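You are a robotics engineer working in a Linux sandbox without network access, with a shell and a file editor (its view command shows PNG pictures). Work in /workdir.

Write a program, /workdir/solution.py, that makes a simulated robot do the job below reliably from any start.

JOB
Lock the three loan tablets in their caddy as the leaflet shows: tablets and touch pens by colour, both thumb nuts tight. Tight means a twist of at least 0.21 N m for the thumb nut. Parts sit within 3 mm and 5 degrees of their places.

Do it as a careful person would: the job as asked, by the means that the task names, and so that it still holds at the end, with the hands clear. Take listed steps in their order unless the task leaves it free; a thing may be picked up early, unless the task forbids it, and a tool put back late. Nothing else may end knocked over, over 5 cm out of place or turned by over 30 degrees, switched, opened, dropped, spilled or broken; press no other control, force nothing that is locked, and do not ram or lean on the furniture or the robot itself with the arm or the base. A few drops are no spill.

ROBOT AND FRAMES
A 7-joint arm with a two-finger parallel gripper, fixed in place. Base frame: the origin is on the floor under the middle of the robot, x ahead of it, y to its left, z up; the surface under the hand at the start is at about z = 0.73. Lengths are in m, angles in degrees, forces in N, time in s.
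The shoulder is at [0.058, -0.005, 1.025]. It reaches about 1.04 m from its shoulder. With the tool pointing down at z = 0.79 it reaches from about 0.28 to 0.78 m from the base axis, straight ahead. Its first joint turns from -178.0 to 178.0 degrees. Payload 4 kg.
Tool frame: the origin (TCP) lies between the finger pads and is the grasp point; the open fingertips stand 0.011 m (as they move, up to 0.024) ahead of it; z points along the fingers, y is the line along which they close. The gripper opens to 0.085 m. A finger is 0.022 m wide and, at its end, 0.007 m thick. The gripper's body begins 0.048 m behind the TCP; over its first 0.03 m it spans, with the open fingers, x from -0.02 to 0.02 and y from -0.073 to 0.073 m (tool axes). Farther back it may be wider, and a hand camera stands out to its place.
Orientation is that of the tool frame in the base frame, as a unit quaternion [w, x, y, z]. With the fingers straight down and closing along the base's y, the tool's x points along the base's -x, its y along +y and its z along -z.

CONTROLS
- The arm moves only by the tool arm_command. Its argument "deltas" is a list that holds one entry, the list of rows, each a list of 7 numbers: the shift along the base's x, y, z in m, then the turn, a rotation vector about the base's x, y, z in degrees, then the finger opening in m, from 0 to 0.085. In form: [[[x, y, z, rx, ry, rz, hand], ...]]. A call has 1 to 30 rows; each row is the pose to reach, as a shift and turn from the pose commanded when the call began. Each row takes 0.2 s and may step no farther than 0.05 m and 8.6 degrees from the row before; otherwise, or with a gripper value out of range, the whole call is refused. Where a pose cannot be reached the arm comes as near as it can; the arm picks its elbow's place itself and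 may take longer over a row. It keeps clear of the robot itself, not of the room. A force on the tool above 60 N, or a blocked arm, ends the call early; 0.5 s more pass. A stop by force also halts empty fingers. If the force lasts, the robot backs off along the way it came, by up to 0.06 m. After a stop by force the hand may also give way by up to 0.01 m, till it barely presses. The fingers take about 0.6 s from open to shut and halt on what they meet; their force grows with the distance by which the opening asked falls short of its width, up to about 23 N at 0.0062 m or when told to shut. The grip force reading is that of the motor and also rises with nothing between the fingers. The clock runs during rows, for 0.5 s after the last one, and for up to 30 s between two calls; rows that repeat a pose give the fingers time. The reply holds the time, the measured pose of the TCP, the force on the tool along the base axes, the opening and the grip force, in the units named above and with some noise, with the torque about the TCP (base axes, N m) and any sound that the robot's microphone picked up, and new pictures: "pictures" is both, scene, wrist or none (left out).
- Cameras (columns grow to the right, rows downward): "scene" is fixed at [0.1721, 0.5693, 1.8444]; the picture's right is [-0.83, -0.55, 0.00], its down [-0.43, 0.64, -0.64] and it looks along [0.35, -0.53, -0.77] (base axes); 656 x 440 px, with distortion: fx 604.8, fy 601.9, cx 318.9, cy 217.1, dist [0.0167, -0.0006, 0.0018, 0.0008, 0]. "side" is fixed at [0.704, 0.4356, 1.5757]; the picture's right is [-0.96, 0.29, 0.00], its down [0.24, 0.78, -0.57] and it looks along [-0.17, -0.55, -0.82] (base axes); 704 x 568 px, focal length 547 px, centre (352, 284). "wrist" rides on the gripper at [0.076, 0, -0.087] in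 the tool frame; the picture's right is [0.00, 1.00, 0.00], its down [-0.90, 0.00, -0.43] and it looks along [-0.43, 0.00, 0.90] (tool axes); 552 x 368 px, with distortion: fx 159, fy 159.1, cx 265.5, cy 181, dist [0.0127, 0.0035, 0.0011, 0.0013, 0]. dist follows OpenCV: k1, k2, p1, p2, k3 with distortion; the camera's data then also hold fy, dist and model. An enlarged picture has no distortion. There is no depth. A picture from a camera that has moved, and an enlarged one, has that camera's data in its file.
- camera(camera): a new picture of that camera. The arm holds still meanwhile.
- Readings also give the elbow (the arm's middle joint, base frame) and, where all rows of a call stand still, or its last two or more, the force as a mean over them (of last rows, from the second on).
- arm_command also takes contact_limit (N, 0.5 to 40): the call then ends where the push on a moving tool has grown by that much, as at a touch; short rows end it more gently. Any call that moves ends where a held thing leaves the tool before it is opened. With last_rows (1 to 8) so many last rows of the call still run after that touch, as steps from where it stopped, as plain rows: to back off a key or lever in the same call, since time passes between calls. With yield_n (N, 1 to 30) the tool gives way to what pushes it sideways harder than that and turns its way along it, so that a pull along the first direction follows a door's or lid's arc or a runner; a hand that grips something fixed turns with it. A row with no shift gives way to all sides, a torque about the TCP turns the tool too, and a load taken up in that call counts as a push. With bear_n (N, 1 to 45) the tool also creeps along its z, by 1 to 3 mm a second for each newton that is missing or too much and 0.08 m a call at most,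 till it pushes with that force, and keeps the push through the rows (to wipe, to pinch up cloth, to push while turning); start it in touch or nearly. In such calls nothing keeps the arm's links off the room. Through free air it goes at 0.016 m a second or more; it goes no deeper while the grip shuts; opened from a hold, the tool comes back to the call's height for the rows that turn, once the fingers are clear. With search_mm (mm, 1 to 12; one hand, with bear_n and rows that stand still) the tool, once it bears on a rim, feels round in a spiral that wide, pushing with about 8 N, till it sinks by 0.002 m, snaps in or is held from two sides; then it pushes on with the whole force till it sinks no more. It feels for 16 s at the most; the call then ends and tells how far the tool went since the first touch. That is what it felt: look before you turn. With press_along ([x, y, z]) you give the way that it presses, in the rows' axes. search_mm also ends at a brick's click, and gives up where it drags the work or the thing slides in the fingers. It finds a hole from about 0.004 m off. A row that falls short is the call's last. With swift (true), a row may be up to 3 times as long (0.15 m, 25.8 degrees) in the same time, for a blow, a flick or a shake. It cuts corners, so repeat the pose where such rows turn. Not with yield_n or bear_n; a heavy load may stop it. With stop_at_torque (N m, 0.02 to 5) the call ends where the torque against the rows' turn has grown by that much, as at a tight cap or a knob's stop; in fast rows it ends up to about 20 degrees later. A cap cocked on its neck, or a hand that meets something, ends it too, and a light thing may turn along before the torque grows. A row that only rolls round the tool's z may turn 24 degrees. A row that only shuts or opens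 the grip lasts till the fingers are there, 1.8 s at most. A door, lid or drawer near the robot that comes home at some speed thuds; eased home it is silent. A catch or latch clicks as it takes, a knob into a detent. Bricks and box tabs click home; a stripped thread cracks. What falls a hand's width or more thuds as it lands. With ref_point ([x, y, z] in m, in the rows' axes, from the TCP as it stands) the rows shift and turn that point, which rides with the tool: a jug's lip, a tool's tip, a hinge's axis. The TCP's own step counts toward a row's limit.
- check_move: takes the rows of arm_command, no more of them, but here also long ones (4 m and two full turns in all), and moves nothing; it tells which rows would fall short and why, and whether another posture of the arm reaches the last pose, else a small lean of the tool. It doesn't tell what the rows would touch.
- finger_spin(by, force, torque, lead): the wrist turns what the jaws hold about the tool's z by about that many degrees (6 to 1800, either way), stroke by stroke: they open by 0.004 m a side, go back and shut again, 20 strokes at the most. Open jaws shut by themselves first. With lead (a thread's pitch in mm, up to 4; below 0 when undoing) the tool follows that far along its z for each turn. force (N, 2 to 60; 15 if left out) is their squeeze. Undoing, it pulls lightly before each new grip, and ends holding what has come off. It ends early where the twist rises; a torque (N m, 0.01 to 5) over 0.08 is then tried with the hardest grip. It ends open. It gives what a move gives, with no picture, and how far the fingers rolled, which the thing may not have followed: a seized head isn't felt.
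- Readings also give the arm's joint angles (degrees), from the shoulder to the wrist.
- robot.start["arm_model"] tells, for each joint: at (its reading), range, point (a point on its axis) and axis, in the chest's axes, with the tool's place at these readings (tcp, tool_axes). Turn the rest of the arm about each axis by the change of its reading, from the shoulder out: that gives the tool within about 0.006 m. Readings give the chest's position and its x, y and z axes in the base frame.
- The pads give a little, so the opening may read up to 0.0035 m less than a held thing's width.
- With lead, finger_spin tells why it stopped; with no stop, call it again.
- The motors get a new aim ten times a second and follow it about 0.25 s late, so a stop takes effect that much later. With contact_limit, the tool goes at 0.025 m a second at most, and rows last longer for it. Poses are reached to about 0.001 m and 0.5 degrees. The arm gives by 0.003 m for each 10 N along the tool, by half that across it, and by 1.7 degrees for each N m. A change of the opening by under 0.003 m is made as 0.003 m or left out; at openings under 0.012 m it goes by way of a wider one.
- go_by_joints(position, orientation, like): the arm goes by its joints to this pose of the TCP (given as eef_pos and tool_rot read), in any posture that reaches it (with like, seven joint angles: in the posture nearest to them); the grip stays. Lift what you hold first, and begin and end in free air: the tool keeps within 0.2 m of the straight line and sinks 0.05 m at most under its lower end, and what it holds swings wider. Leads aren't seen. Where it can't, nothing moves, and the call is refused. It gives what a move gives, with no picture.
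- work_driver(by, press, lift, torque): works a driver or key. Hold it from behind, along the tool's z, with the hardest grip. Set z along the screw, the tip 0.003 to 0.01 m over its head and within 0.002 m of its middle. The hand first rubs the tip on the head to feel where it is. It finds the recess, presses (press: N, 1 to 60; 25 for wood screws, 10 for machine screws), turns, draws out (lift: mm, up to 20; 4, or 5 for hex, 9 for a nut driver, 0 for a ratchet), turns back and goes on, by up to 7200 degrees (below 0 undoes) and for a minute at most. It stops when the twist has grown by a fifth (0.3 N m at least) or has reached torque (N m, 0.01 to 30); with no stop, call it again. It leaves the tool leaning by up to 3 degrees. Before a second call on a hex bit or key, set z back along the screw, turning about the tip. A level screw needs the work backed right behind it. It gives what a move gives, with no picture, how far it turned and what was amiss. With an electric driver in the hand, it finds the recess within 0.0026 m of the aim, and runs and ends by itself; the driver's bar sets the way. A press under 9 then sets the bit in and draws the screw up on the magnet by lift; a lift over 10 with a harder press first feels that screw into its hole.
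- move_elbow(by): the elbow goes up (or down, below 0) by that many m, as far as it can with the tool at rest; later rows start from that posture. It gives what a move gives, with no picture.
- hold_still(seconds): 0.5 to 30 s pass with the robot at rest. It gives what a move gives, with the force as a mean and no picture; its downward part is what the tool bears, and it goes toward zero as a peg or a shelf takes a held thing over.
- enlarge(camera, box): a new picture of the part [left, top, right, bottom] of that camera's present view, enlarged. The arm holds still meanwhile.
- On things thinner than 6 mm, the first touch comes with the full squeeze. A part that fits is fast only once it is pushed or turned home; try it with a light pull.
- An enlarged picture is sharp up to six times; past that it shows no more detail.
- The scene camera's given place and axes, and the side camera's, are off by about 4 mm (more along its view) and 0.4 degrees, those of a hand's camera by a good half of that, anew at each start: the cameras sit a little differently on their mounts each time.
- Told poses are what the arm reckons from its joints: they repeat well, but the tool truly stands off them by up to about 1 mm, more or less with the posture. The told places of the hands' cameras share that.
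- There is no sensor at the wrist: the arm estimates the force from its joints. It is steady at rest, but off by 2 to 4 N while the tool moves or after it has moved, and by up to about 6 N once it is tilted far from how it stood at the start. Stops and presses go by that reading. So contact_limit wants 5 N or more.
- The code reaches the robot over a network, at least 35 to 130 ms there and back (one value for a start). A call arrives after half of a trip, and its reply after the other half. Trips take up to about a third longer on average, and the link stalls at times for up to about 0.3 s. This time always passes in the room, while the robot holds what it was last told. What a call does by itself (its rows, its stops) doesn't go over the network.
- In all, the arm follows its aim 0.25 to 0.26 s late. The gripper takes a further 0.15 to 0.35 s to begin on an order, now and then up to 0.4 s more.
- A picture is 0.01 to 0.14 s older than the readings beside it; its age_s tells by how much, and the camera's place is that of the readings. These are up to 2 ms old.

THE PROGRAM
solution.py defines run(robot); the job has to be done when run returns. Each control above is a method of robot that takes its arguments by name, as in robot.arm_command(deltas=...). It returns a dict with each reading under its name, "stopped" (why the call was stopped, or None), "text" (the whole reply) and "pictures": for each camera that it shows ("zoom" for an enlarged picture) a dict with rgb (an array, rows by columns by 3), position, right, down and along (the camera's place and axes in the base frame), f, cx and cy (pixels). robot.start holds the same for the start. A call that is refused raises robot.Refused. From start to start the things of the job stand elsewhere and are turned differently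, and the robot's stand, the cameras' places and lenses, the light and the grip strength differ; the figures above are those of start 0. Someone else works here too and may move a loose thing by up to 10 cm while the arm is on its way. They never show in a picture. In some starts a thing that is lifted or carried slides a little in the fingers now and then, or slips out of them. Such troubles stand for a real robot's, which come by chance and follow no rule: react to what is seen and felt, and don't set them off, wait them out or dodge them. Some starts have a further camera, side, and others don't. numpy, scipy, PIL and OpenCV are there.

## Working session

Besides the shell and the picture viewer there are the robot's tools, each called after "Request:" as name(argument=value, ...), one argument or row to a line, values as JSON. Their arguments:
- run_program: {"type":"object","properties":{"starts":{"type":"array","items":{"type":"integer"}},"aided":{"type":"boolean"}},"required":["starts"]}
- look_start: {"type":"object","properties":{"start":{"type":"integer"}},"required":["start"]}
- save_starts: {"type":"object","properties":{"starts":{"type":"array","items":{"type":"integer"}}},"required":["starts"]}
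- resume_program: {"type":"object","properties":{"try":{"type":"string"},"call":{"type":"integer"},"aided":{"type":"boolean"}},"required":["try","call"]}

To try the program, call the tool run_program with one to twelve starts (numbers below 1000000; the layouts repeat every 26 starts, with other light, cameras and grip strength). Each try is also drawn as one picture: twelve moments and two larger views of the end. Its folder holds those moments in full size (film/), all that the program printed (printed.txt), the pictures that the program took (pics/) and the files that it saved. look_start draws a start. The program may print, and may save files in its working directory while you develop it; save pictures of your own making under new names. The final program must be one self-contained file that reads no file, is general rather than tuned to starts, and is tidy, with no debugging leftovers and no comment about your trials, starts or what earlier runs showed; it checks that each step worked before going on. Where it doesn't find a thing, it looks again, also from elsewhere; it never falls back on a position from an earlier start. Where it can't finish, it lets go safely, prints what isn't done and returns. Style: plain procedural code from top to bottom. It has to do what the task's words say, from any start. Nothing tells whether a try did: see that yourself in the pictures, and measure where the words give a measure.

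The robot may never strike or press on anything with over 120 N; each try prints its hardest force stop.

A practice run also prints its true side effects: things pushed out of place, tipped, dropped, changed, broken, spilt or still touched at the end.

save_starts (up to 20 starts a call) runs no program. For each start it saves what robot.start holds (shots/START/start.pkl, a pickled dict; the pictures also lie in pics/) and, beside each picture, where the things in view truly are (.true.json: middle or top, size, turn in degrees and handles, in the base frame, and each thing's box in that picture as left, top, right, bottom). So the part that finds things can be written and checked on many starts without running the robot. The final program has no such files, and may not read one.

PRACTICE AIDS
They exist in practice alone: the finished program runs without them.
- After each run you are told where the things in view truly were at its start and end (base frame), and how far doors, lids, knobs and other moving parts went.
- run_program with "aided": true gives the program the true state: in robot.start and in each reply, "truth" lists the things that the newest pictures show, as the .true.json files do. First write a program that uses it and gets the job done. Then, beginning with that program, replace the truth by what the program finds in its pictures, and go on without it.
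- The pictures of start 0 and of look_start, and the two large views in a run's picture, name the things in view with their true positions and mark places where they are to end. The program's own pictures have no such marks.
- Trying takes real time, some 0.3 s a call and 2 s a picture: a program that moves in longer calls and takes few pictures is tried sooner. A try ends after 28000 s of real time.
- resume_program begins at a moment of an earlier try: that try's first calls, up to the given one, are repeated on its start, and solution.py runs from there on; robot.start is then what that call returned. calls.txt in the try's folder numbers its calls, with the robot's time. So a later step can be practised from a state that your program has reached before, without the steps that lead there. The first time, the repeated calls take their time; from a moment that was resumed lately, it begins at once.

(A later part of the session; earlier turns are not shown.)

```bash
cd /workdir && cat src/d_models.py src/e_motion.py
```

```text
# ----------------------------------------------------------------------------- what things look like

BASE_PATCHES = [((colour,), (PEN_HOLES, row, BASE_HEIGHT), 0.024, 0.024) for colour, row in COLOUR_ROWS.items()]
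RACK_PATCHES = [(tuple(COLOUR_ROWS), (0, row, RACK_FLOOR + TABLET.size[2]), *TABLET.size[:2]) for row in RACK_TABLETS]
LOOSE_PATCHES = {SLEEVE.name: [(("dark",), (0, 0, SLEEVE.size[2]), 0.016, 0.016)],
                 BAR.name: [(("red",), (0, 0, BAR.size[2]), *BAR.size[:2])],
                 NUT.name: [(("yellow",), (0, 0, NUT.size[2]), 0.028, 0.028)]}


def base_outline():
    """The base's rim, its coloured rings and those of its slots and holes that are still empty."""
    outlines = [strip(-0.014, 0, 0, 0.264, 0.208, "grey")]
    outlines += [circle(PEN_HOLES, row, 0, 0.024, colour) for colour, row in COLOUR_ROWS.items()]
    for part in world.parts:
        x, y = part.seat[:2, 3]
        if part.kind is PEN and not part.seated:
            outlines.append(circle(x, y, 0, 0.010, "dark"))
        elif part.kind in PLATES and not part.seated:
            play = 0.0007 if part.kind is DIVIDER else 0.0016
            outlines.append(strip(x, y, 0, part.kind.size[0] + play, part.kind.size[1] + play, "dark"))
    return np.vstack(outlines)


def plate_end(kind, tone, camera, end):
    """The line at which a rounded end of an upright plate turns out of sight, and the slant of the view there."""
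    (length, width, height), corner = kind.size, kind.corner
    aside, above = length / 2 - corner - end * camera[0], camera[2] - height + corner
    slant = np.arctan2(aside, above) + np.arcsin(corner / np.hypot(aside, above))
    x, z = end * (length / 2 - corner + corner * np.cos(slant)), height - corner + corner * np.sin(slant)
    return line((x, -0.3 * end * width, z), (x, 0.3 * end * width, z), tone, width / 20), slant


def plate_outline(kind, tone, camera):
    """The top edge of an upright plate.  A divider's rounded ends count too; a tablet's are too shiny."""
    length, width, height = kind.size
    top = strip(0, 0, height, length - 2 * DIVIDER.corner, width, tone)
    ends = [plate_end(kind, tone, camera, end) for end in (-1, 1) if kind is DIVIDER]
    return np.vstack([top[abs(top[:, 3]) > 0.5], *(edge for edge, slant in ends if slant > -0.02)])


def sleeve_flanks(camera):
    """The sides and the near half of the foot of a sleeve that is seen from aside."""
    width, _, height = SLEEVE.size
    foot = circle(0, 0, 0, width, "dark")
    facing = ((camera - foot[:, :3]) * foot[:, 6:9]).sum(1) > 0
    flanks = foot[facing != np.roll(facing, 1)]
    flanks[:, 3:6] = 0, 0, 1
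    count = int(np.ceil(norm(camera[:2]) / (camera[2] - height) * height / 0.0015))
    return [foot[facing], *(placed(pose(z=level), flanks) for level in np.linspace(0, height, min(count, 16) + 2)[1:-1])]


def part_outline(kind, colour, camera, on_post=False):
    """The edges of a part that stand out, for a camera at this place in the part's frame."""
    length, width, height = kind.size
    if kind in PLATES:
        return plate_outline(kind, colour or "light", camera)
    if kind is PEN:
        rim, more = circle(0, 0, height - 0.0008, width, colour), []
    elif kind is SLEEVE:
        rim, more = circle(0, 0, height, width, "dark"), [circle(0, 0, height, 0.0087, "dark")[::2], *sleeve_flanks(camera)]
    elif kind is NUT:
        rim, more = circle(0, 0, height, 0.0295, "yellow"), [circle(0, 0, height, 0.0085, "dark")]
    else:
        rim, more = strip(0, 0, height, length, width, "red"), [circle(row, 0, height, 0.009, "dark") for row in POST_ROWS]
    sight = camera - rim[:, :3]
    return np.vstack([rim[(sight * rim[:, 6:9]).sum(1) < 0.02 * sight[:, 2]], *([] if on_post else more)])


def rack_outline(camera):
    """The rack's rim and the top edges of the dividers in it."""
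    frames = [pose(0, row, RACK_FLOOR) for row in RACK_DIVIDERS]
    tops = [placed(frame, part_outline(DIVIDER, None, apply(inv(frame), camera))) for frame in frames]
    return np.vstack([strip(0, (RACK_LEFT - 0.05) / 2, RACK_TOP, -2 * RACK_NEAR, RACK_LEFT + 0.05, "wood"), *tops])


def finger_outline():
    """The grey flanks of the shut fingers and the dark seam between them, in the tool's frame."""
    rear, tip, inner, outer = -0.0139, 0.0207, 0.0008, 0.00565
    lines = [line((tip, -0.0005, 0), (tip, 0.0005, 0), "dark", 0.00016)]
    for side in (-1, 1):
        for start, end, spacing in (((rear + 0.001, inner), (tip - 0.002, inner), 0.002),
                                    ((rear + 0.02, outer), (rear + 0.001, outer), 0.002),
                                    ((rear, 0.005), (rear, 0.0015), 0.0006)):
            lines.append(line(*[(x, side * y, 0) for x, y in (start, end)[::side]], "light", spacing))
    return placed(pose(PAD, pitch=-90), np.vstack(lines))


# ------------------------------------------------------------------------------------------ moving

def posture(tool):
    """The joint angles for a pose of the tool with the elbow on top, or None if it is out of easy reach."""
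    wrist = apply(tool, (0, 0, -HAND))
    span = norm(wrist - SHOULDER)
    if not 0.26 < span < 0.725:
        return None
    rise = np.arcsin((wrist[2] - SHOULDER[2]) / span) + np.arccos((UPPER_ARM ** 2 + span ** 2 - FOREARM ** 2) / (2 * UPPER_ARM * span))
    shoulder = 90 - np.degrees(rise)
    elbow = np.degrees(np.arccos((span ** 2 - UPPER_ARM ** 2 - FOREARM ** 2) / (2 * UPPER_ARM * FOREARM)))
    hand = pose(yaw=bearing(wrist), pitch=shoulder + elbow).T @ tool
    swivel, bend, roll = np.degrees([np.arctan2(-hand[1, 2], hand[0, 2]), np.arccos(hand[2, 2]), np.arctan2(hand[2, 1], hand[2, 0])])
    if abs(swivel) > 90:
        swivel, bend, roll = wrap(swivel + 180), -bend, wrap(roll + 180)
    if not -50 < bend < 110 or abs(roll) > 170:
        return None
    return [bearing(wrist), shoulder, 0.0, elbow, swivel, bend, roll]


def body(kind=None, hold=None):
    """Points of the gripper and of a part in it, by default the one that it holds, in the tool's frame."""
    if kind is None and world.held is None:
        return gripper_points(world.opening)
    if kind is None:
        kind, hold = world.held.kind, world.hold
    return np.vstack([gripper_points(kind.opening), corners(inv(hold), kind.size)])


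def lifted(tool, points):
    """The pose raised until the points pass over everything, leaned towards the robot if its reach asks for it."""
    placed_points = apply(tool, points)
    foot = placed_points[placed_points[:, 2] < placed_points[:, 2].min() + 0.001].mean(0)
    pivot = pose(*foot, bearing(foot))
    for lean in range(0, 31, 3):
        leaned = pivot @ pose(pitch=-lean) @ inv(pivot) @ tool
        leaned = raised(leaned, max(0, CLEAR - apply(leaned, points)[:, 2].min()))
        if posture(leaned) is not None:
            return leaned
    return raised(tool, max(0, CLEAR - foot[2]))


def room(tool):
    """How far, up to 0.02, the gripper keeps from the furniture in a pose; below nought if out of reach."""
    return -1.0 if posture(tool) is None else min(0.02, clearance(apply(tool, body()), furniture()))


def note(reply):
    """Keeps the readings of a reply."""
    world.tool = pose(*reply["eef_pos"])
    world.tool[:3, :3] = Rotation.from_quat(np.roll(reply["tool_rot"], -1)).as_matrix()
    world.gap, world.joints = reply["finger_gap"], reply["joint angles"]
    return reply


def turn_between(start, end):
    return Rotation.from_matrix(end[:3, :3] @ start[:3, :3].T).as_rotvec(degrees=True)


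def blend(start, end, share):
    frame = shifted(start, share * (end - start)[:3, 3])
    frame[:3, :3] = Rotation.from_rotvec(share * turn_between(start, end), degrees=True).as_matrix() @ start[:3, :3]
    return frame


def send(poses, bound=False, **options):
    """One call of the arm through these poses; tells why it was stopped, if it was.

    Half of what the tool then misses is made up for in the next call, unless it is bound by something."""
    rows = [[*(frame - world.aim)[:3, 3], *turn_between(world.aim, frame), world.opening] for frame in poses]
    reply = note(world.robot.arm_command(deltas=[np.array(rows).tolist()], **options))
    bound = bound or world.held is not None and world.held.seated
    world.aim = world.tool if reply["stopped"] else blend(poses[-1], world.tool, 0 if bound else 0.5)
    return reply["stopped"]


def glide(path, step, **options):
    """Takes the tool along a path, given as a function from 0 to 1, starting and ending softly."""
    samples = [path(share) for share in np.linspace(0, 1, 13)]
    rows = 1.6 * 12 * max(max(norm((end - start)[:3, 3]) / step, norm(turn_between(start, end)) / 7.5)
                          for start, end in zip(samples, samples[1:]))
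    calls = int(rows / 28) + 1
    shares = (1 - np.cos(np.linspace(0, np.pi, int(rows / calls) + 3)[1:])) / 2
    for call in range(calls):
        stopped = send([path((call + share) / calls) for share in (*shares, 1)], **options)
        if stopped:
            return stopped
    return None


def arc(start, end, inward=0.0):
    """The path between two poses round the robot, with the wrist turning the way that it can."""
    ends = [np.array([bearing(frame[:3, 3]), radius(frame[:3, 3]), frame[2, 3], wrap(heading(frame) - bearing(frame[:3, 3]))])
            for frame in (start, end)]
    attitudes = [pose(yaw=-heading(frame)) @ shifted(frame, -frame[:3, 3]) for frame in (start, end)]

    def path(share):
        angle, distance, height, turn = ends[0] + share * (ends[1] - ends[0])
        place = SHOULDER + (distance - inward * np.sin(np.pi * share)) * direction(angle)
        return pose(*place[:2], height, angle + turn) @ blend(*attitudes, share)

    return path


def move(target, step=0.03, inward=0.0, **options):
    """Moves through free air."""
    for bulge in (inward, 0.0):
        stopped = glide(arc(world.aim, target, bulge), step, **options)
        if stopped:
            raise Setback(f"the arm was stopped on its way ({stopped})")
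        if norm((world.tool - target)[:3, 3]) < 0.002 and norm(turn_between(world.tool, target)) < 1.5:
            return
    if norm((world.tool - target)[:3, 3]) > 0.005 or norm(turn_between(world.tool, target)) > 3:
        raise Setback("the arm fell short of its pose")


def travel(target):
    """Goes up, across above everything and down to a pose."""
    start, end = lifted(world.aim, body()), lifted(target, body())
    if start[2, 3] > world.aim[2, 3] + 0.002:
        move(start)
    inward = max((0, 0.04, 0.08, -0.04, 0.14),
                 key=lambda bulge: min(room(arc(start, end, bulge)(share)) for share in np.linspace(0.1, 0.9, 9)))
    move(end, inward=inward)
    if end[2, 3] > target[2, 3] + 0.0005:
        move(target, 0.02)


def set_fingers(opening):
    world.opening = opening
    return send([world.aim] * 3)


def high_pose(angle, distance=0.42, tilt=25):
    return pose(*(SHOULDER + distance * direction(angle))[:2], 1.17) @ tool_down(angle, tilt)


def straighten_arm():
    """Brings the empty hand high up, with the elbow on top and the wrist in the middle of its range."""
    with suppress(Setback):
        move(raised(world.aim, np.clip(1.1 - world.aim[2, 3], 0, CLEAR + 0.06 - apply(world.aim, body())[:, 2].min()).clip(0)))
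    target = high_pose(bearing(world.tool[:3, 3]), tilt=10)
    orientation = np.roll(Rotation.from_matrix(target[:3, :3]).as_quat(), 1)
    note(world.robot.go_by_joints(position=target[:3, 3].tolist(), orientation=orientation.tolist(), like=posture(target)))
    world.aim = world.tool


def look_at(point, yaw=None, tilt=10, height=1.06):
    """Takes the camera as nearly over a point as the arm can."""
    angle = bearing(point)
    turn = 0 if yaw is None else wrap(2 * (yaw - angle)) / 2
    if world.held is None:
        world.opening, tilts = WIDE, (tilt, -10, 0, 20, 30, 40)
    else:
        tilts = (np.degrees(np.arcsin(world.hold[2, 0])),)
    choices = product((0, 0.03, 0.06, 0.1, 0.15, 0.2, -0.04, -0.08, -0.14), tilts, (1, 0.5, 0))
    for back, slope, share in sorted(choices, key=lambda choice: 900 * abs(choice[0]) + abs(choice[1] - tilt) - choice[2] * abs(turn)):
        camera = pose(*(point - back * direction(angle))[:2], height)
        tool = camera @ tool_down(angle + share * turn, slope) @ pose(*-CAMERA_MOUNT[:3, 3])
        tool = raised(tool, max(0, CLEAR - apply(tool, body())[:, 2].min()))
        if room(tool) >= 0.02:
            return travel(tool)
    raise Setback("the camera cannot be brought over the place")
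```

```bash
cd /workdir && cat src/f_find.py src/f_stray.py
```

```text
# ----------------------------------------------------------------------------------- finding things

def survey(near):
    """Views over the table from high up, beginning on the side of a point."""
    stations = [(angle, 0.42, 25, (127, 30, 403, 214)) for angle in (0, -40, 40, -75, 75)]
    stations += [(angle, 0.33, 5, (127, 30, 403, 214)) for angle in (0, -50, 50)]
    stations += [(angle, 0.6, 30, (127, 50, 403, 234)) for angle in (-15, 15, -45, 45, -70, 70)]
    for angle, distance, tilt, box in sorted(stations, key=lambda station: abs(station[0] - bearing(near)) + 700 * abs(station[1] - 0.42)):
        if world.held is None:
            world.opening = WIDE
        tool = lifted(high_pose(angle, distance, tilt), body())
        if room(tool) >= 0.02:
            travel(tool)
            world.views.append(enlarged_view(box))
            yield world.views[-1]


def views_round(point):
    """A wide view from above a place where something has been, and then views from elsewhere."""
    look_at(point, height=1.12)
    yield take_view([*point[:2], world.table], 0.2)
    yield from survey(point)


def base_view(base):
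    return take_view(corners(base @ pose(-0.014), (0.264, 0.208, 0)))


def fit_base(view, base, reach, spread=(0.005, 0.005, 0.0005, 0, 0, 2)):
    known, world.base = world.base, base
    found = fit(view, base_outline(), base, spread, blockers(view), reach)
    world.base = known
    return found


def spot_base(view):
    """The best fit of the base among the places where its three rings show in a row."""
    rings = np.vstack([circle(PEN_HOLES, row, 0, 0.024, colour) for colour, row in COLOUR_ROWS.items()])
    rough = [fit(view, rings, raised(frame, BASE_HEIGHT) @ pose(), (0.01, 0.01, 0, 0, 0, 5), reach=0.006).pose
             for frame in spot(view, BASE_PATCHES, range(0, 360, 5), 0.3)[:3]]
    return best_fit(fit_base(view, frame @ pose(PEN_HOLES, yaw=yaw) @ pose(-PEN_HOLES), 0.005, (0.005, 0.005, 0.003, 0, 0, 2))
                    for frame in rough for yaw in (0, -2, 2))


def track_base(reach=0.004):
    """Takes the base's pose from a new picture; tells whether it was still about where it was thought."""
    found = fit_base(base_view(world.base), world.base, reach)
    if found.share > 0.5 and found.support > 0.08:
        world.base = found.pose
        world.base[2, 3] = world.table + BASE_HEIGHT
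    return found.share > 0.5


def find_base():
    last = world.base
    for view in survey(np.array([0.5, -0.1, TABLE])) if last is None else views_round(last[:3, 3]):
        found = spot_base(view)
        if found.share > 0.35:
            world.base = found.pose
            look_at(world.base[:3, 3], heading(world.base))
            if track_base(0.006):
                return
            world.base = last
    raise Setback("the caddy's base was not found")


def fit_fingers():
    set_fingers(0.0)
    view = take_view(apply(world.tool, finger_outline()[:, :3]))
    spread = (0.003, 0.003, 0.003, 0.5, 0.5, 0.5)
    return best_fit(fit(view, finger_outline(), view.tool @ pose(x, y), spread, reach=0.003)
                    for x, y in product((0, -0.004, 0.004), (0, -0.003, 0.003)))


def calibrate():
    """Finds how the hand camera truly sits, from pictures of the base from all sides and of the fingers."""
    sights = []
    for turn, tilt in ((0, 10), (70, 5), (0, 35), (-70, 5)):
        middle = apply(world.base, (-0.014, 0, 0))
        look_at(middle, bearing(middle) + turn, tilt)
        view = base_view(world.base)
        sights.append(best_fit(fit_base(view, world.base @ pose(x, y), 0.005, (0.005, 0.005, 0.005, 0.5, 0.5, 1))
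                               for x, y in ((0, 0), (0.004, 0), (-0.004, 0), (0, 0.004), (0, -0.004))))
        if sights[-1].share < 0.6:
            raise Setback("the base is no longer where it was")
    fingers = fit_fingers()
    if fingers.share < 0.7:
        raise Setback("the fingers were not made out")
    base = pose(*world.base[:2, 3], TABLE + BASE_HEIGHT, heading(world.base))

    def eye(change):
        return CAMERA_MOUNT @ nudge(change[6:12]) @ np.diag([1, 1, 1 + change[12], 1])

    def misfits(change):
        slack = change[13:].reshape(-1, 6)      # the arm stands a little off each told pose
        return np.concatenate([2 * misfit(fingers.edges, fingers.edges.view.tool, eye(change))]
                              + [misfit(sight.edges, base @ nudge(change), nudge(off) @ eye(change)) / 3
                                 for sight, off in zip(sights, slack)])

    spread = [0.01, 0.01, 0.0008, 0, 0, 2, 0.0022, 0.0022, 0.004, 0.25, 0.25, 0.25, 0.007]
    change = solve(misfits, spread + len(sights) * [0.0004, 0.0004, 0.0004, 0.08, 0.08, 0.08], 0.02 / 25)
    world.eye, world.base = eye(change), base @ nudge(change)
    world.table = world.base[2, 3] - BASE_HEIGHT


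def fit_part(view, part, frame, solids, reach=0.004, lengthwise=0.004):
    cocked = part.kind is BAR and part.seated       # one end of it may hang on a post
    spread = (0 if part.kind is TABLET else lengthwise, 0.004, 0.005 * cocked, 0, 3 * cocked, 0 if part.kind.turns is ANY_TURN else 2)
    for scope in (0.008 if cocked else reach, 0.002):
        found = fit(view, part_outline(part.kind, part.colour, seen_from(view, frame), part.seated), frame, spread, solids, scope)
        frame = found.pose
    return found


def stands_out(view, part, frame):
    """Whether a plate's top edge differs in its tone from both of its sides."""
    length, width, height = part.kind.size

    def tones(y):
        points = apply(frame, [(x, y, height) for x in np.linspace(-0.4, 0.4, 21) * length])
        return np.log(sample(view, view.light, points) + 0.01) @ TONES[part.colour or "light"]

    return all(max(np.median(tones(0) - tones(side * (width / 2 + aside))) for aside in (0.0015, 0.0035, 0.0055)) > 0.19
               for side in (-1, 1))


def top_of(kind, frame):
    return corners(frame, kind.size)[1::2]


def colour_at(view, points):
    shares = {colour: colour_share(view, colour, points) for colour in COLOUR_ROWS}
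    return max(shares, key=shares.get) if max(shares.values()) > 0.5 else None


def fit_rack(view, frames):
    return best_fit(fit(view, rack_outline(seen_from(view, frame)), frame, (0.01, 0.01, 0, 0, 0, 3), reach=0.007) for frame in frames)


def spot_rack(view):
    """The pose of the rack if it shows at a place where three coloured tablets stand side by side."""
    for frame in spot(view, RACK_PATCHES, range(0, 180, 4), 0.25)[:8]:
        outward = frame @ pose(yaw=0 if abs(wrap(heading(frame) - bearing(frame[:3, 3]))) < 90 else 180)
        found = fit_rack(view, [outward @ pose(x) for x in (0, -0.012, 0.012, -0.024, 0.024)])
        if found.support > 0.35:
            return found.pose
    return None


def stock_rack(view):
    """Tells the dividers, tablets and pens in the rack apart; false if some are not there."""
    for part, row in zip(parts_of(DIVIDER), RACK_DIVIDERS):
        part.pose = world.rack @ pose(0, row, RACK_FLOOR)
    places = [(TABLET, (0, row)) for row in RACK_TABLETS] + [(PEN, place) for place in RACK_PENS]
    for kind, place in places:
        frame = world.rack @ pose(*place, RACK_FLOOR)
        length, width, height = kind.size
        colour = colour_at(view, apply(frame, [(x * length, 0, height - 0.002) for x in (-0.2, 0, 0.2)]))
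        if kind is TABLET and colour_at(view, apply(frame, [(x, width / 2, height - 0.02) for x in (-0.04, 0, 0.04)])) != colour:
            frame = frame @ pose(yaw=180)       # the screen is on a tablet's -y side
        for part in parts_of(kind):
            if part.colour == colour:
                part.pose = frame
    return all(part.pose is not None for part in parts_of(TABLET) + parts_of(PEN))


def find_rack():
    for view in chain(world.views[::-1], survey(np.array([0.5, 0.1, TABLE]))):
        rough = spot_rack(view)
        if rough is not None:
            look_at(apply(rough, (0, 0.1, 0)), heading(rough), height=1.1)
            view = take_view(corners(rough @ pose(0, 0.08), (0.24, 0.27, 0.138)))
            found = fit_rack(view, [rough @ pose(x, y) for x, y in product(np.linspace(-0.03, 0.03, 7), (0, -0.008, 0.008))])
            if found.support > 0.45:
                world.rack = found.pose
                if stock_rack(view):
                    return
                world.rack = None
    raise Setback("the rack with the tablets was not found")


def spot_loose(view, part):
    """Fits of a loose part wherever its colour and size show, best first, leaving out known things and other kits."""
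    kind = part.kind
    taken = surroundings(part)
    frames = [frame for frame in spot(view, LOOSE_PATCHES[kind.name], range(0, 180, 4) if kind is BAR else (0,), 0.3)
              if norm((frame - world.rack)[:3, 3]) < KIT_RADIUS and clearance(apply(frame, [(0, 0, kind.size[2] / 2)]), taken) > 0.004]
    return sorted((fit_part(view, part, frame, [], 0.008 if kind is BAR else 0.005) for frame in frames[:25]), key=lambda found: -found.support)


def inspect(part, frame):
    """The pose of a part as its top shows it near a place under the camera, or None if it is not there."""
    view = take_view(top_of(part.kind, frame), 0.02)
    solids = blockers(view, part)
    found = fit_part(view, part, frame, solids)
    if found.share < 0.7:
        angles = (90, 270) if part.kind in PLATES else range(0, 360, 45)
        found = best_fit([found, *(fit_part(view, part, frame @ pose(*0.007 * direction(angle)), solids) for angle in angles)])
    if found.share < 0.7 and part.kind.name in LOOSE_PATCHES and not part.seated:
        found = best_fit([found, *spot_loose(view, part)])
    there = found.share > 0.4 and stands_out(view, part, found.pose) if part.kind in PLATES else found.share > 0.6
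    return found.pose if there else None


def inspect_place(part, frame):
    """Looks down on a place outside the caddy."""
    part.seated = False
    look_at(frame[:3, 3], None if part.kind.turns is ANY_TURN else heading(frame))
    return inspect(part, frame)


def inspect_seat(part):
    """Looks down on a part's seat; a pen from a little aside, so that its top stands out from its ring."""
    part.seated = True
    for _ in range(2):
        seat = world.base @ part.seat
        look_at(apply(seat, (0.06 if part.kind is PEN else 0, 0, 0)), heading(world.base))
        if track_base():
            break
        find_base()
    seat = raised(world.base @ part.seat, max(0, part.rise))
    found = inspect(part, seat)
    part.seated = found is not None and found[2, 3] < seat[2, 3] + 0.0035
    return found


def search(part, views):
    """Looks for a loose part in some views and checks each likely place from above."""
    tried = []
    for view in views:
        for found in spot_loose(view, part)[:3]:
            if found.support > 0.52 and all(norm(found.pose[:3, 3] - place) > 0.015 for place in tried):
                tried.append(found.pose[:3, 3])
                confirmed = inspect_place(part, found.pose)
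                if confirmed is not None:
                    return confirmed
    return None


# ------------------------------------------------------------------------ finding a part that fell

def tone_of(part):
    return part.colour or {DIVIDER.name: "pale", SLEEVE.name: "dark", BAR.name: "red", NUT.name: "yellow"}[part.kind.name]


def hull_points(kind):
    """The corners of the convex body of a part, as far as it has the part's colour."""
    length, width, height = kind.size
    if kind.turns is ANY_TURN:
        feet = [(0, 0.018), (NUT_HUB, width)] if kind is NUT else [(PEN_TIP * (kind is PEN), width)]
        return np.vstack([circle(0, 0, z, diameter, "dark")[:, :3] for z, diameter in [*feet, (height, width)]])
    if kind is BAR:
        return corners(np.eye(4), kind.size)
    foot = kind.corner if kind is TABLET else 0.003
    return np.array([(end * (length / 2 - bend + bend * np.cos(angle)), y, z + up * bend * (np.sin(angle) - 1))
                     for end, y, angle in product((-1, 1), (-width / 2, width / 2), np.linspace(0, np.pi / 2, 7))
                     for z, up, bend in ((height, 1, kind.corner), (0, -1, foot))])


def silhouette(part, camera):
    """The outline of a part in any pose, for a camera at this place in the part's frame."""
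    points = hull_points(part.kind)
    rays = (points - camera) / norm(points - camera, axis=1)[:, None]
    flat = rays @ np.linalg.svd(rays.mean(0)[None])[2][1:].T
    ring = cv2.convexHull(flat.astype(np.float32), returnPoints=False).ravel()
    ring = np.append(ring, ring[0])
    way = np.append(0, np.cumsum(norm(np.diff(flat[ring], axis=0), axis=1)))
    stations = np.linspace(0, way[-1], 160, endpoint=False)
    places = np.array([np.interp(stations, way, column) for column in points[ring].T]).T
    along = np.diff(points[ring], axis=0)[np.searchsorted(way, stations, "right") - 1]
    out = np.cross(along, places - camera)
    out *= np.sign(((places - points.mean(0)) * out).sum(1))[:, None]
    return np.hstack([places, along / norm(along, axis=1)[:, None], out / norm(out, axis=1)[:, None], np.tile(TONES[tone_of(part)], (160, 1))])


def evidence(view, part):
    """How much each pixel speaks for the part (up to 0.5) or against it, given what else is known to show there."""
    red, green, blue = np.log(view.light + 0.002).transpose(2, 0, 1)
    if part.kind is DIVIDER:
        table = green > np.median(green)
        cool = cv2.GaussianBlur(blue - red, (0, 0), 1.5)
        likeness = np.minimum.reduce([(cool - np.median(cool[table]) - 0.14) / 0.2, (green - np.median(green[table]) + 0.9) / 0.4,
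                                      (0.35 - abs(red - green - 0.1)) / 0.2])
    elif part.kind is SLEEVE:
        likeness = (np.median(green) - np.maximum(red, blue) - 1.2) / 0.6
    else:
        likeness = colour_maps(view)[tone_of(part)] - 0.5
    height, width = green.shape
    pixels = np.array([(column, row, 1) for row in np.arange(1.5, height, 4) for column in np.arange(1.5, width, 4)])
    points = apply(view.tool @ world.eye, pixels @ inv(view.lens).T)
    alike = [block(place_of(other), other.kind.size) for other in world.parts
             if other is not part and place_of(other) is not None and tone_of(other) == tone_of(part)]

    def shown(solids):
        mask = np.isfinite(first_hit(view, points, solids)).reshape(len(range(2, height + 1, 4)), -1).astype(np.uint8)
        return cv2.resize(cv2.dilate(mask, np.ones((2, 2))), (width, height), interpolation=cv2.INTER_LINEAR) > 0

    hiding = [solid for solid in blockers(view, part) if np.max(apply(solid[0], np.atleast_2d(solid[2]))[:, 2]) > TABLE + 0.04]
    gain = np.clip(likeness, -0.5, 0.5)
    gain[shown(hiding) & (gain < 0)] = 0
    gain[shown([*alike, *furniture()[3:], hiding[-1]])] = 0
    return gain.astype(np.float32)


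def cover(part, views, gains, centres, turns):
    """For many poses of a part's middle at once: how much evidence its body covers in the views."""
    length, width, height = part.kind.size
    size = np.array([length, width, height - PEN_TIP * (part.kind is PEN)])
    counts = np.maximum(1, np.round(size / np.prod(size) ** (1 / 3) * 3.6)).astype(int)
    inside = np.array(list(product(*[(np.arange(count) + 0.5) / count - 0.5 for count in counts]))) * size
    points = (centres[:, None] + inside @ turns.transpose(0, 2, 1)).reshape(-1, 3)
    total = 0
    for view, gain in zip(views, gains):
        columns, rows = project(view, points).astype(np.float32).T.reshape(2, len(centres), -1)
        rays = centres - seen_from(view, np.eye(4))
        area = abs(np.einsum("ni,nij->nj", rays / norm(rays, axis=1)[:, None], turns)) @ (1 / size) * size.min()
        total = total + area * cv2.remap(gain, columns, rows, cv2.INTER_LINEAR).mean(1)
    return total / len(views)


def guess_pose(part, views, gains, pixel):
    """The pose that best explains a patch of colour round a pixel of the first view, found by random search."""
    random, count = np.random.default_rng(0), 600
    length, width, height = part.kind.size
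    camera = views[0].tool @ world.eye
    ray = camera[:3, :3] @ inv(views[0].lens) @ [*pixel, 1]
    centres = camera[:3, 3] + np.outer((world.table + random.uniform(0, 0.09, count) - camera[2, 3]) / ray[2], ray)
    turns = Rotation.random(count, random).as_matrix()
    for scatter in np.geomspace(1, 0.04, 24):
        best = np.argsort(-cover(part, views, gains, centres, turns))[:count // 10]
        centres, turns = np.repeat(centres[best], 10, 0), np.repeat(turns[best], 10, 0)
        steps = scatter * random.normal(size=(count, 6)) * (np.arange(count) % 10 > 0)[:, None]
        centres = centres + steps[:, :3] * 0.08 * max(part.kind.size)
        turns = Rotation.from_rotvec(steps[:, 3:] * 0.3).as_matrix() @ turns
        centres[:, 2] = np.maximum(centres[:, 2], world.table + abs(turns[:, 2]) @ part.kind.size / 2 - 0.006)
    frame = pose(*centres[0])
    frame[:3, :3] = turns[0]
    return frame


def fit_stray(part, views, frame, reach=0.006):
    """Moves a pose until the part's silhouette lies on the edges of all the views."""
    middle = pose(z=part.kind.size[2] / 2)
    spread = (0.005, 0.005, 0.005, 5, 5, 0 if part.kind.turns is ANY_TURN else 5)

    def moved(change):
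        return frame @ middle @ nudge(change) @ inv(middle)

    for scope in np.minimum(reach, (reach, 0.004, 0.002, 0.001)):
        outlines = [silhouette(part, seen_from(view, frame)) for view in views]
        visible = [outline[in_sight(view, apply(frame, outline[:, :3]), blockers(view, part))] for view, outline in zip(views, outlines)]
        edges = [find_edges(view, outline, frame, scope) for view, outline in zip(views, visible) if len(outline)]
        if not edges:
            return Record(pose=frame, share=0.0, support=0.0)
        frame = moved(solve(lambda change: np.concatenate([misfit(found, moved(change)) for found in edges]), spread, scope))
    count = sum((abs(misfit(found, frame)) < np.maximum(0.0005, 0.7 * norm(found.across, axis=1))).sum() for found in edges)
    return Record(pose=frame, share=count / sum(map(len, visible)), support=count / sum(map(len, outlines)))


def tip_darkness(views, frame):
    """How dark the place is at which a pen in this pose has its tip."""
    return np.mean([sample(view, colour_maps(view)["dark"], apply(frame, [(0, 0, 0.006), (0, 0, 0.009)])) for view in views])


def spot_stray(part, views):
    """Fits of a part in any pose to the largest patches of its colour that are not accounted for, best first."""
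    gains = [evidence(view, part) for view in views]
    fits = []
    for first in range(len(views)):
        order = np.roll(np.arange(len(views)), -first)
        _, _, stats, middles = cv2.connectedComponentsWithStats(cv2.morphologyEx((gains[first] > 0.1).astype(np.uint8), cv2.MORPH_OPEN, np.ones((3, 3))))
        sides = np.sort(part.kind.size)[1:] * views[first].lens[0, 0] / 0.32
        for index in np.argsort(abs(np.log(stats[1:, 4] / np.prod(sides))))[:3] + 1:
            middle = guess_pose(part, [views[k] for k in order], [gains[k] for k in order], middles[index])
            ends = [middle @ pose(roll=roll) @ pose(z=-(part.kind.size[2] + PEN_TIP * (part.kind is PEN)) / 2) for roll in (0, 180)]
            both = [fit_stray(part, views, frame) for frame in ends]
            fits.append(max(both, key=lambda found: tip_darkness(views, found.pose) if part.kind is PEN else found.support))
    return sorted(fits, key=lambda found: -found.support)


def views_about(points, aside):
    """Views of some points from above and from three sides."""
    views = []
    for x, y in ((0, 0), (0, aside), (0, -aside), (-aside, 0)):
        with suppress(Setback):
            look_at(points.mean(0) + world.rack[:3, :3] @ [x, y, 0])
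            views.append(take_view(points, 0.015))
    return views


def settle(kind, frame):
    """Takes out of a fitted pose what cannot be seen or cannot be: a round part's roll, which of two like
    ends is the top, and a slight lean of something that stands on a flat face."""
    middle, axis = middle_of(kind, frame), frame[:3, 2]
    if kind is DIVIDER:
        return frame if frame[2, 1] < 0 else frame @ pose(yaw=180)      # its y side is underneath
    if kind is BAR and abs(axis[2]) > 0.99:
        return pose(*middle[:2], ground(middle), heading(frame))
    if kind in (SLEEVE, NUT) and abs(axis[2]) > 0.8:
        hub_up = kind is NUT and apply(frame, (0, 0, NUT_WHEEL))[2] < ground(middle) + kind.size[2] / 2
        return pose(*middle[:2], ground(middle) + hub_up * kind.size[2], roll=hub_up * 180)
    if kind.turns is not ANY_TURN:
        return frame
    if axis[2] < -0.5 or kind is SLEEVE and axis @ (SHOULDER - middle) < 0:
        axis = -axis
    return pose(*middle, np.degrees(np.arctan2(axis[1], axis[0])), np.degrees(np.arccos(axis[2]))) @ pose(z=-kind.size[2] / 2)


def inspect_stray(part, frame):
    """The pose of a part that leans or lies near a pose, from close views, or None if it is not there."""
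    views = views_about(corners(frame, part.kind.size), 0.12)
    found = fit_stray(part, views, fit_stray(part, views, settle(part.kind, frame)).pose, 0.002)
    return settle(part.kind, found.pose) if found.share > 0.55 and found.support > 0.3 else None


def search_stray(part, places):
    """Looks round some places for a part in any pose."""
    for place in places:
        views = views_about(corners(pose(*place[:2], world.table), (0.33, 0.33, 0.1)), 0.17)
        for rough in spot_stray(part, views)[:2]:
            found = inspect_stray(part, rough.pose) if rough.support > 0.18 else None
            if found is not None:
                return found
    return None


def locate(part):
    """Makes sure where a part is: where it was last seen, in its seat, standing anywhere or fallen over."""
    last, found = part.pose, None
    if last is not None and not part.seated:
        found = inspect_place(part, last) if upright(last) else inspect_stray(part, last)
    if last is not None and found is None:
        found = inspect_seat(part)
    if found is None and part.kind.name in LOOSE_PATCHES:
        found = search(part, chain(world.views[::-1], survey(world.rack[:3, 3])) if last is None else views_round(last[:3, 3]))
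    if found is not None and part.fell is not None and upright(found):
        closer = inspect_stray(part, found)     # only views from aside tell whether it leans or has turned over
        if closer is not None and not (part.seated and upright(closer)):
            found, part.seated = closer, False
    if found is None and last is not None:
        middle = last[:3, 3] if part.fell is None else part.fell
        around = [middle + 0.22 * direction(bearing(middle) + angle) for angle in (180, 90, 270, 135, 225)]
        found = search_stray(part, [middle, last[:3, 3], world.base[:3, 3], *around])
    if found is None:
        raise Lost("it was not found")
    part.pose = found
```

```bash
cd /workdir && cat src/g_steps.py
```

```text
# ---------------------------------------------------------------------------------- choosing a grip

def grip_poses(kind, tilt, depth, offset, lean):
    """The tool in a part's frame as it takes the part, and once the part has lined up with the pads."""
    sine = np.sin(np.radians(tilt))
    anchor = -0.012 * sine          # the point of the fingertip's edge that is over the offset
    height = kind.size[2] - depth + PAD * abs(sine) + anchor * sine + kind.opening / 2 * abs(np.sin(np.radians(lean)))
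    return [pose(offset, 0, height) @ tool_down(0, tilt, roll) @ pose(-anchor, 0, -FINGERTIP) for roll in (lean, 0)]


def ease(kind, frame, hold, rise, solids):
    """Rates a grip on a part that is to rise straight up from a pose.

    The rating is the room round the gripper in mm, up to 4, less a little for an awkward arm."""
    low, high = frame @ hold, raised(frame @ hold, rise)
    joints = posture(low)
    if joints is None or posture(high) is None:
        return -np.inf
    top = lifted(high, body(kind, hold))
    lean = norm(turn_between(high, top))
    if posture(top) is None:
        return -np.inf
    tools = [low] + [blend(high, top, share) for share in (0.15, 0.3, 0.5) if lean > 1]
    points = np.vstack([apply(tool, gripper_points(kind.opening)) for tool in tools])
    room_left = clearance(points, solids) * (points[:, 2].min() > world.table - 0.0005)
    return 1000 * min(room_left, 0.004) - (joints[6] / 170) ** 2 - max(0, 20 - joints[5]) / 50 - lean / 30


def near(solids, frame):
    return [solid for solid in solids if clearance(raised(frame, 0.05)[None, :3, 3], [solid]) < 0.22]


def ease_in_caddy(part, turn, hold, solids):
    sweep = (0, -30, -60) if part.kind is NUT else (0,)
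    return min(ease(part.kind, world.base @ part.seat @ pose(yaw=turn + more), hold, part.kind.entry + 0.012, solids) for more in sweep)


def grip_choices(kind, frame):
    """Tilts, depths, offsets and leans.  A fallen pen or sleeve is taken aslant, with the corners of the pads."""
    if frame[2, 2] > 0.7:
        return list(product((0, 8, -8, 16, -16, 24, 32, 40), kind.depths, kind.offsets, kind.leans))
    tilts = np.radians([45, 55, 65] if kind in (PEN, SLEEVE) else [])
    offsets = (PAD + 0.012 * np.sin(tilts)) * np.cos(tilts) - kind.size[1] / 2 + 0.0007
    return [(way * np.degrees(tilt), kind.depths[0] + 0.008, -way * offset, 0) for tilt, offset in zip(tilts, offsets) for way in (1, -1)]


def choose_grip(part, frame):
    """The grip that has most room on the part both in this pose and in the caddy, or None if there is none."""
    kind = part.kind
    at_start, at_seat = (near(surroundings(part), place) for place in (frame, world.base @ part.seat))

    def cost(choice):
        tilt, depth, offset, lean = choice
        return 0.015 * abs(tilt) + 3 * (1 - depth / kind.depths[0]) ** 2 + 60 * (kind.depths[0] - depth) + 35 * abs(offset) + 0.05 * abs(lean)

    best = Record(rating=-np.inf, ease=-np.inf)
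    for choice in sorted(grip_choices(kind, frame), key=cost):
        if best.rating > 4 - cost(choice):
            break
        taking, hold = grip_poses(kind, *choice)
        starts = {turn: ease(kind, frame @ pose(yaw=turn), taking, DRAW_OUT, at_start) for turn in kind.turns}
        if max(starts.values()) - cost(choice) <= best.rating or max(starts.values()) < 0.1:
            continue
        seats = {turn: ease_in_caddy(part, turn, hold, at_seat) for turn in kind.turns}
        if kind is TABLET or part.seated:
            start = seat = max(kind.turns, key=lambda turn: min(starts[turn], seats[turn]))
        else:
            start, seat = max(starts, key=starts.get), max(seats, key=seats.get)
        least = min(starts[start], seats[seat])
        if least - cost(choice) > best.rating and least >= 0.1:
            best = Record(rating=least - cost(choice), ease=least, choice=choice, start=start, seat=seat, taking=taking, hold=hold)
    return best if best.ease > 0 else None


# ------------------------------------------------------------------------------ taking and fitting

def holding(kind):
    return abs(world.gap - kind.size[1]) < 0.003


def carry_to(frame):
    """The pose of the tool that puts the held part into a pose."""
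    return frame @ world.hold


def height_over(frame):
    """How far the held part is above a pose."""
    return world.tool[2, 3] - carry_to(frame)[2, 3]


def seat_of(part):
    """The pose that the held part is to have in the caddy."""
    return world.base @ part.seat @ pose(yaw=world.grip.seat)


def close_on(frame, tool):
    """Shuts the fingers on a part, and notes by how much the tool has missed its pose in the part's frame."""
    world.hold = shifted(world.grip.hold, (inv(frame) @ world.tool - tool)[:3, 3] * [1, 0, 1])
    set_fingers(0.0)


def grasp(part, grip):
    """Grips a part, after a last look between the fingers if it stands upright."""
    kind, rise = part.kind, grip.choice[1] + 0.014
    world.opening, world.grip = kind.opening, grip
    across = part.pose[:3, :3] @ direction(grip.start + 90)
    back = [0, 0, 1] - across * across[2]
    travel(shifted(part.pose @ pose(yaw=grip.start) @ grip.taking, rise * back))
    if upright(part.pose):
        view = take_view(top_of(kind, part.pose))
        found = fit_part(view, part, part.pose, blockers(view, part), 0.003, 0 if kind is DIVIDER else 0.004)
        if found.share > 0.55:
            part.pose = found.pose
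        elif found.share < 0.3 and not part.seated:
            raise Setback("it is no longer where it was")
    frame = part.pose @ pose(yaw=grip.start)
    move(shifted(frame @ grip.taking, (rise - 0.008) * back), 0.005)
    move(frame @ grip.taking, 0.004, contact_limit=8)
    close_on(frame, grip.taking)
    if world.gap < kind.size[1] - 0.003:
        raise Setback("the fingers shut on nothing")
    world.held, part.fell = part, None


def lift(part):
    """Draws the held part up.  Leaning jaws are first centred on it, so that it does not jam in its slot."""
    _, depth, _, lean = world.grip.choice
    aside = 0.6 * depth * np.tan(np.radians(lean)) * (part.kind in PLATES)
    frame = part.pose @ pose(yaw=world.grip.start)
    stopped = glide(lambda share: raised(frame @ pose(0, aside * min(1, 6 * share)) @ world.grip.taking, share * DRAW_OUT), 0.005)
    if stopped or not holding(part.kind):
        raise Setback(f"it did not come up flat between the fingers ({stopped})")
    move(lifted(world.aim, body()), 0.02)


def let_go():
    """Opens the fingers a little and draws them straight up."""
    kind, world.held = world.held.kind, None
    set_fingers(kind.opening)
    move(raised(world.aim, kind.depths[0] + 0.01), 0.01)
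    move(lifted(world.aim, body()))


def push(poses, **options):
    """Takes the held part through poses until it meets something; tells whether it did."""
    stopped = send([carry_to(frame) for frame in poses], **options)
    if not holding(world.held.kind):
        raise Setback("it has left the fingers")
    return bool(stopped)


def lower(frame, step):
    """Lowers the held part towards a pose until it meets something; how far above the pose it then is."""
    glide(arc(world.aim, carry_to(frame)), step, contact_limit=8)
    if not holding(world.held.kind):
        raise Setback("it has left the fingers")
    return height_over(frame)


def wiggle_down(start, depth, across, along=0.0):
    """Lowers the held part from a pose by some depth, wiggling it so that it finds its opening."""
    phases = np.arange(1, 31) * np.pi / 3
    swell = np.minimum(1, np.minimum(phases, phases[-1] - phases) / np.pi)
    return not push([raised(start @ pose(size * along * np.cos(phase), size * across * np.sin(phase)), -depth * phase / phases[-1])
                     for phase, size in zip(phases, swell)], contact_limit=12)


def slot_in(kind, seat):
    """Puts one corner of the held plate into its slot, draws it against the slot's end and lowers the rest."""
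    half, slope = kind.size[0] / 2, np.degrees(0.0056 / kind.size[0])

    def cornered(depth, shift, share=1.0):
        return seat @ pose(shift - half, 0, SLOT_DEPTH - depth, pitch=-share * slope) @ pose(half)

    stations = [cornered(0.0035, 0.002), cornered(0.0035, -0.0022), cornered(0.011, -0.0018), cornered(0.013, 0, 0)]
    move(carry_to(cornered(-0.016, 0.002)), 0.004)
    if lower(cornered(-0.002, 0.002), 0.002) > 0.002 or not wiggle_down(cornered(-0.002, 0.002), 0.0055, 0.002):
        return
    if not push([blend(start, end, share) for start, end in zip(stations, stations[1:]) for share in np.linspace(0, 1, 8)[1:]], contact_limit=12):
        lower(seat, 0.002)


def square_up(part, stand):
    """Stands the held plate on a flat place, grips it anew and sees where its end is."""
    move(carry_to(raised(stand, 0.022)), 0.004)
    lower(stand, 0.002)
    stand = stand @ pose((inv(stand) @ world.tool @ inv(world.hold))[0, 3])
    set_fingers(part.kind.opening)
    move(stand @ world.grip.hold, 0.003)
    close_on(stand, world.grip.hold)
    if not holding(part.kind):
        raise Setback("it has left the fingers")
    frame = world.tool @ inv(world.hold)
    view = take_view(top_of(part.kind, frame)[2:], 0.02)
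    found = fit(view, plate_end(part.kind, part.colour or "light", seen_from(view, frame), 1)[0], frame, (0.01, 0, 0, 0, 0, 0), reach=0.007)
    if found.support > 0.7:
        world.hold = inv(found.pose) @ world.tool
    move(raised(world.aim, 0.016), 0.004)


def insert_plate(part):
    for shift in (0, 0, 0, 0.002, -0.002):
        seat = seat_of(part)
        slot_in(part.kind, seat @ pose(shift))
        if height_over(seat) < part.kind.slack:
            return
        move(carry_to(raised(seat, SLOT_DEPTH + 0.022)), 0.004)
        square_up(part, raised(shifted(seat, world.base[:3, 1] * (0.009 if part.seat[1, 3] <= 0 else -0.009)), SLOT_DEPTH))
        if not track_base(0.0015):
            break
    raise Setback("it does not go into its slot")


def work_down(frame, entry):
    """Lowers the held part into a pose, wiggling it into its opening and past any ledge on the way."""
    move(carry_to(raised(frame, entry + 0.016)), 0.004)
    left = entry + 0.002 + lower(raised(frame, entry + 0.002), 0.002)
    for _ in range(2):
        if left > 0.001 and wiggle_down(raised(frame, left), min(0.006, left), 0.0015, 0.0015):
            left = lower(frame, 0.003)
    for _ in range(4):
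        if world.held.kind in (SLEEVE, BAR) and world.held.kind.slack < height_over(frame) < entry - 0.005:
            push([world.aim @ inv(world.hold)] * 3, search_mm=2, bear_n=6, press_along=[0, 0, -1])
    return height_over(frame)


def insert_peg(part):
    """Lowers a pen into its hole or a part over its post, trying along the pads where it lands on the rim."""
    kind = part.kind
    bottom = THREAD if kind is NUT else 0
    for shift in (0, 0.002, -0.002, 0.004, -0.004, 0.006, -0.006, 0.008, -0.008)[:9 if kind is PEN else 3]:
        if work_down(seat_of(part) @ pose(shift, 0, bottom), kind.entry - bottom) < kind.slack:
            return
    raise Setback("it does not go in")


def insert(part):
    """Brings the held part over its place and lowers it in."""
    for _ in range(2):
        travel(carry_to(raised(seat_of(part), part.kind.entry + 0.018)))
        if track_base(0.0015):
            break
        find_base()
        if ease_in_caddy(part, world.grip.seat, world.hold, surroundings(part)) < 0.1:
            put_back(part)
            raise Setback("the base has been moved to where this grip does not do")
    (insert_plate if part.kind in PLATES else insert_peg)(part)
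    part.seated, part.rise = True, np.clip(height_over(seat_of(part)), 0, THREAD) if part.kind is NUT else 0


def put_back(part):
    """Puts the held part down where it was taken from."""
    frame = part.pose @ pose(yaw=world.grip.start)
    travel(carry_to(raised(frame, DRAW_OUT + 0.01)))
    if part.kind.name in LOOSE_PATCHES or not upright(frame):
        lower(frame, 0.002)
    else:
        for shift in (0, 0.003, -0.003, 0.006, -0.006):
            if work_down(frame @ pose(shift), RACK_TOP - RACK_FLOOR) < 0.01:
                break
    part.fell = frame[:3, 3]
    let_go()


# -------------------------------------------------------------------------------- tightening a nut

def stroke_of(part):
    """The angles between which the tool has room and reach to turn round the nut's post."""
    seat, ends = world.base @ part.seat, []
    solids = near(surroundings(part), seat)
    for way in (5, -5):
        angle = world.grip.seat
        while abs(angle - world.grip.seat) < 80 and ease(NUT, seat @ pose(yaw=angle + way), world.hold, THREAD, solids) > 0.1:
            angle += way
        ends.append(angle)
    return ends


def angle_round(seat, near_angle):
    """How the tool is turned round a post."""
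    return near_angle + wrap(heading(inv(seat) @ world.aim @ inv(world.hold)) - near_angle)


def turn_round(seat, angle, height, **options):
    """Turns the tool round a post to an angle, as it goes to a height above the nut's seat.

    Tells whether the twist stopped it."""
    start = np.array([(world.aim - carry_to(seat))[2, 3], angle_round(seat, angle)])

    def path(share):
        rise, turn = start + share * ([height, angle] - start)
        return carry_to(seat @ pose(z=rise, yaw=turn))

    stopped = glide(path, 0.03, **options)
    if stopped and "torque" not in stopped:
        raise Setback(f"the hand was stopped as it turned ({stopped})")
    if norm((world.tool @ inv(world.hold) - seat)[:2, 3]) > 0.004:
        raise Setback("the post is no longer where it was")
    return bool(stopped)


def pads_slip(seat, start):
    """Turns the nut in small steps.  If it stays behind, the pads ride over its corners and the fingers part."""
    gaps = [world.gap]
    for step in range(6, 43, 6):
        turn_round(seat, start - step, 0)
        gaps.append(world.gap)
    return (gaps - np.minimum.accumulate(gaps)).max() > 0.00055


def screw_down(part):
    """Turns the held nut down its post stroke by stroke.

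    It is tight when it bears the twist, and again right at the start of the next stroke, or when it holds
    against the slipping pads of the hardest grip, which takes more.  The twist reads the worse the more the
    tool is tilted, so the limit is raised whenever it is reached by a nut that still has to be running free."""
    seat, (start, end) = world.base @ part.seat, stroke_of(part)
    limit, borne, slipping = TIGHT + 0.4 * abs(world.hold[2, 0]), False, False
    while part.rise > -0.005:
        angle = angle_round(seat, end)
        resisted = turn_round(seat, end, max(0, part.rise - PITCH * (angle - end) / 360), stop_at_torque=limit)
        stroke = angle - angle_round(seat, end)
        part.rise -= PITCH * max(stroke, 15) / 360
        if slipping or borne and resisted and stroke < 20:
            part.tight = True
            return
        borne = resisted and part.rise < 0.002
        if resisted and not borne:
            limit += 0.1
        set_fingers(NUT.opening)
        turn_round(seat, start, max(0, part.rise))
        set_fingers(0.0)
        if not holding(NUT):
            raise Setback("it is no longer on its post")
        slipping = part.rise < 0 and not resisted and pads_slip(seat, start)
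    raise Setback("it does not come tight")
```

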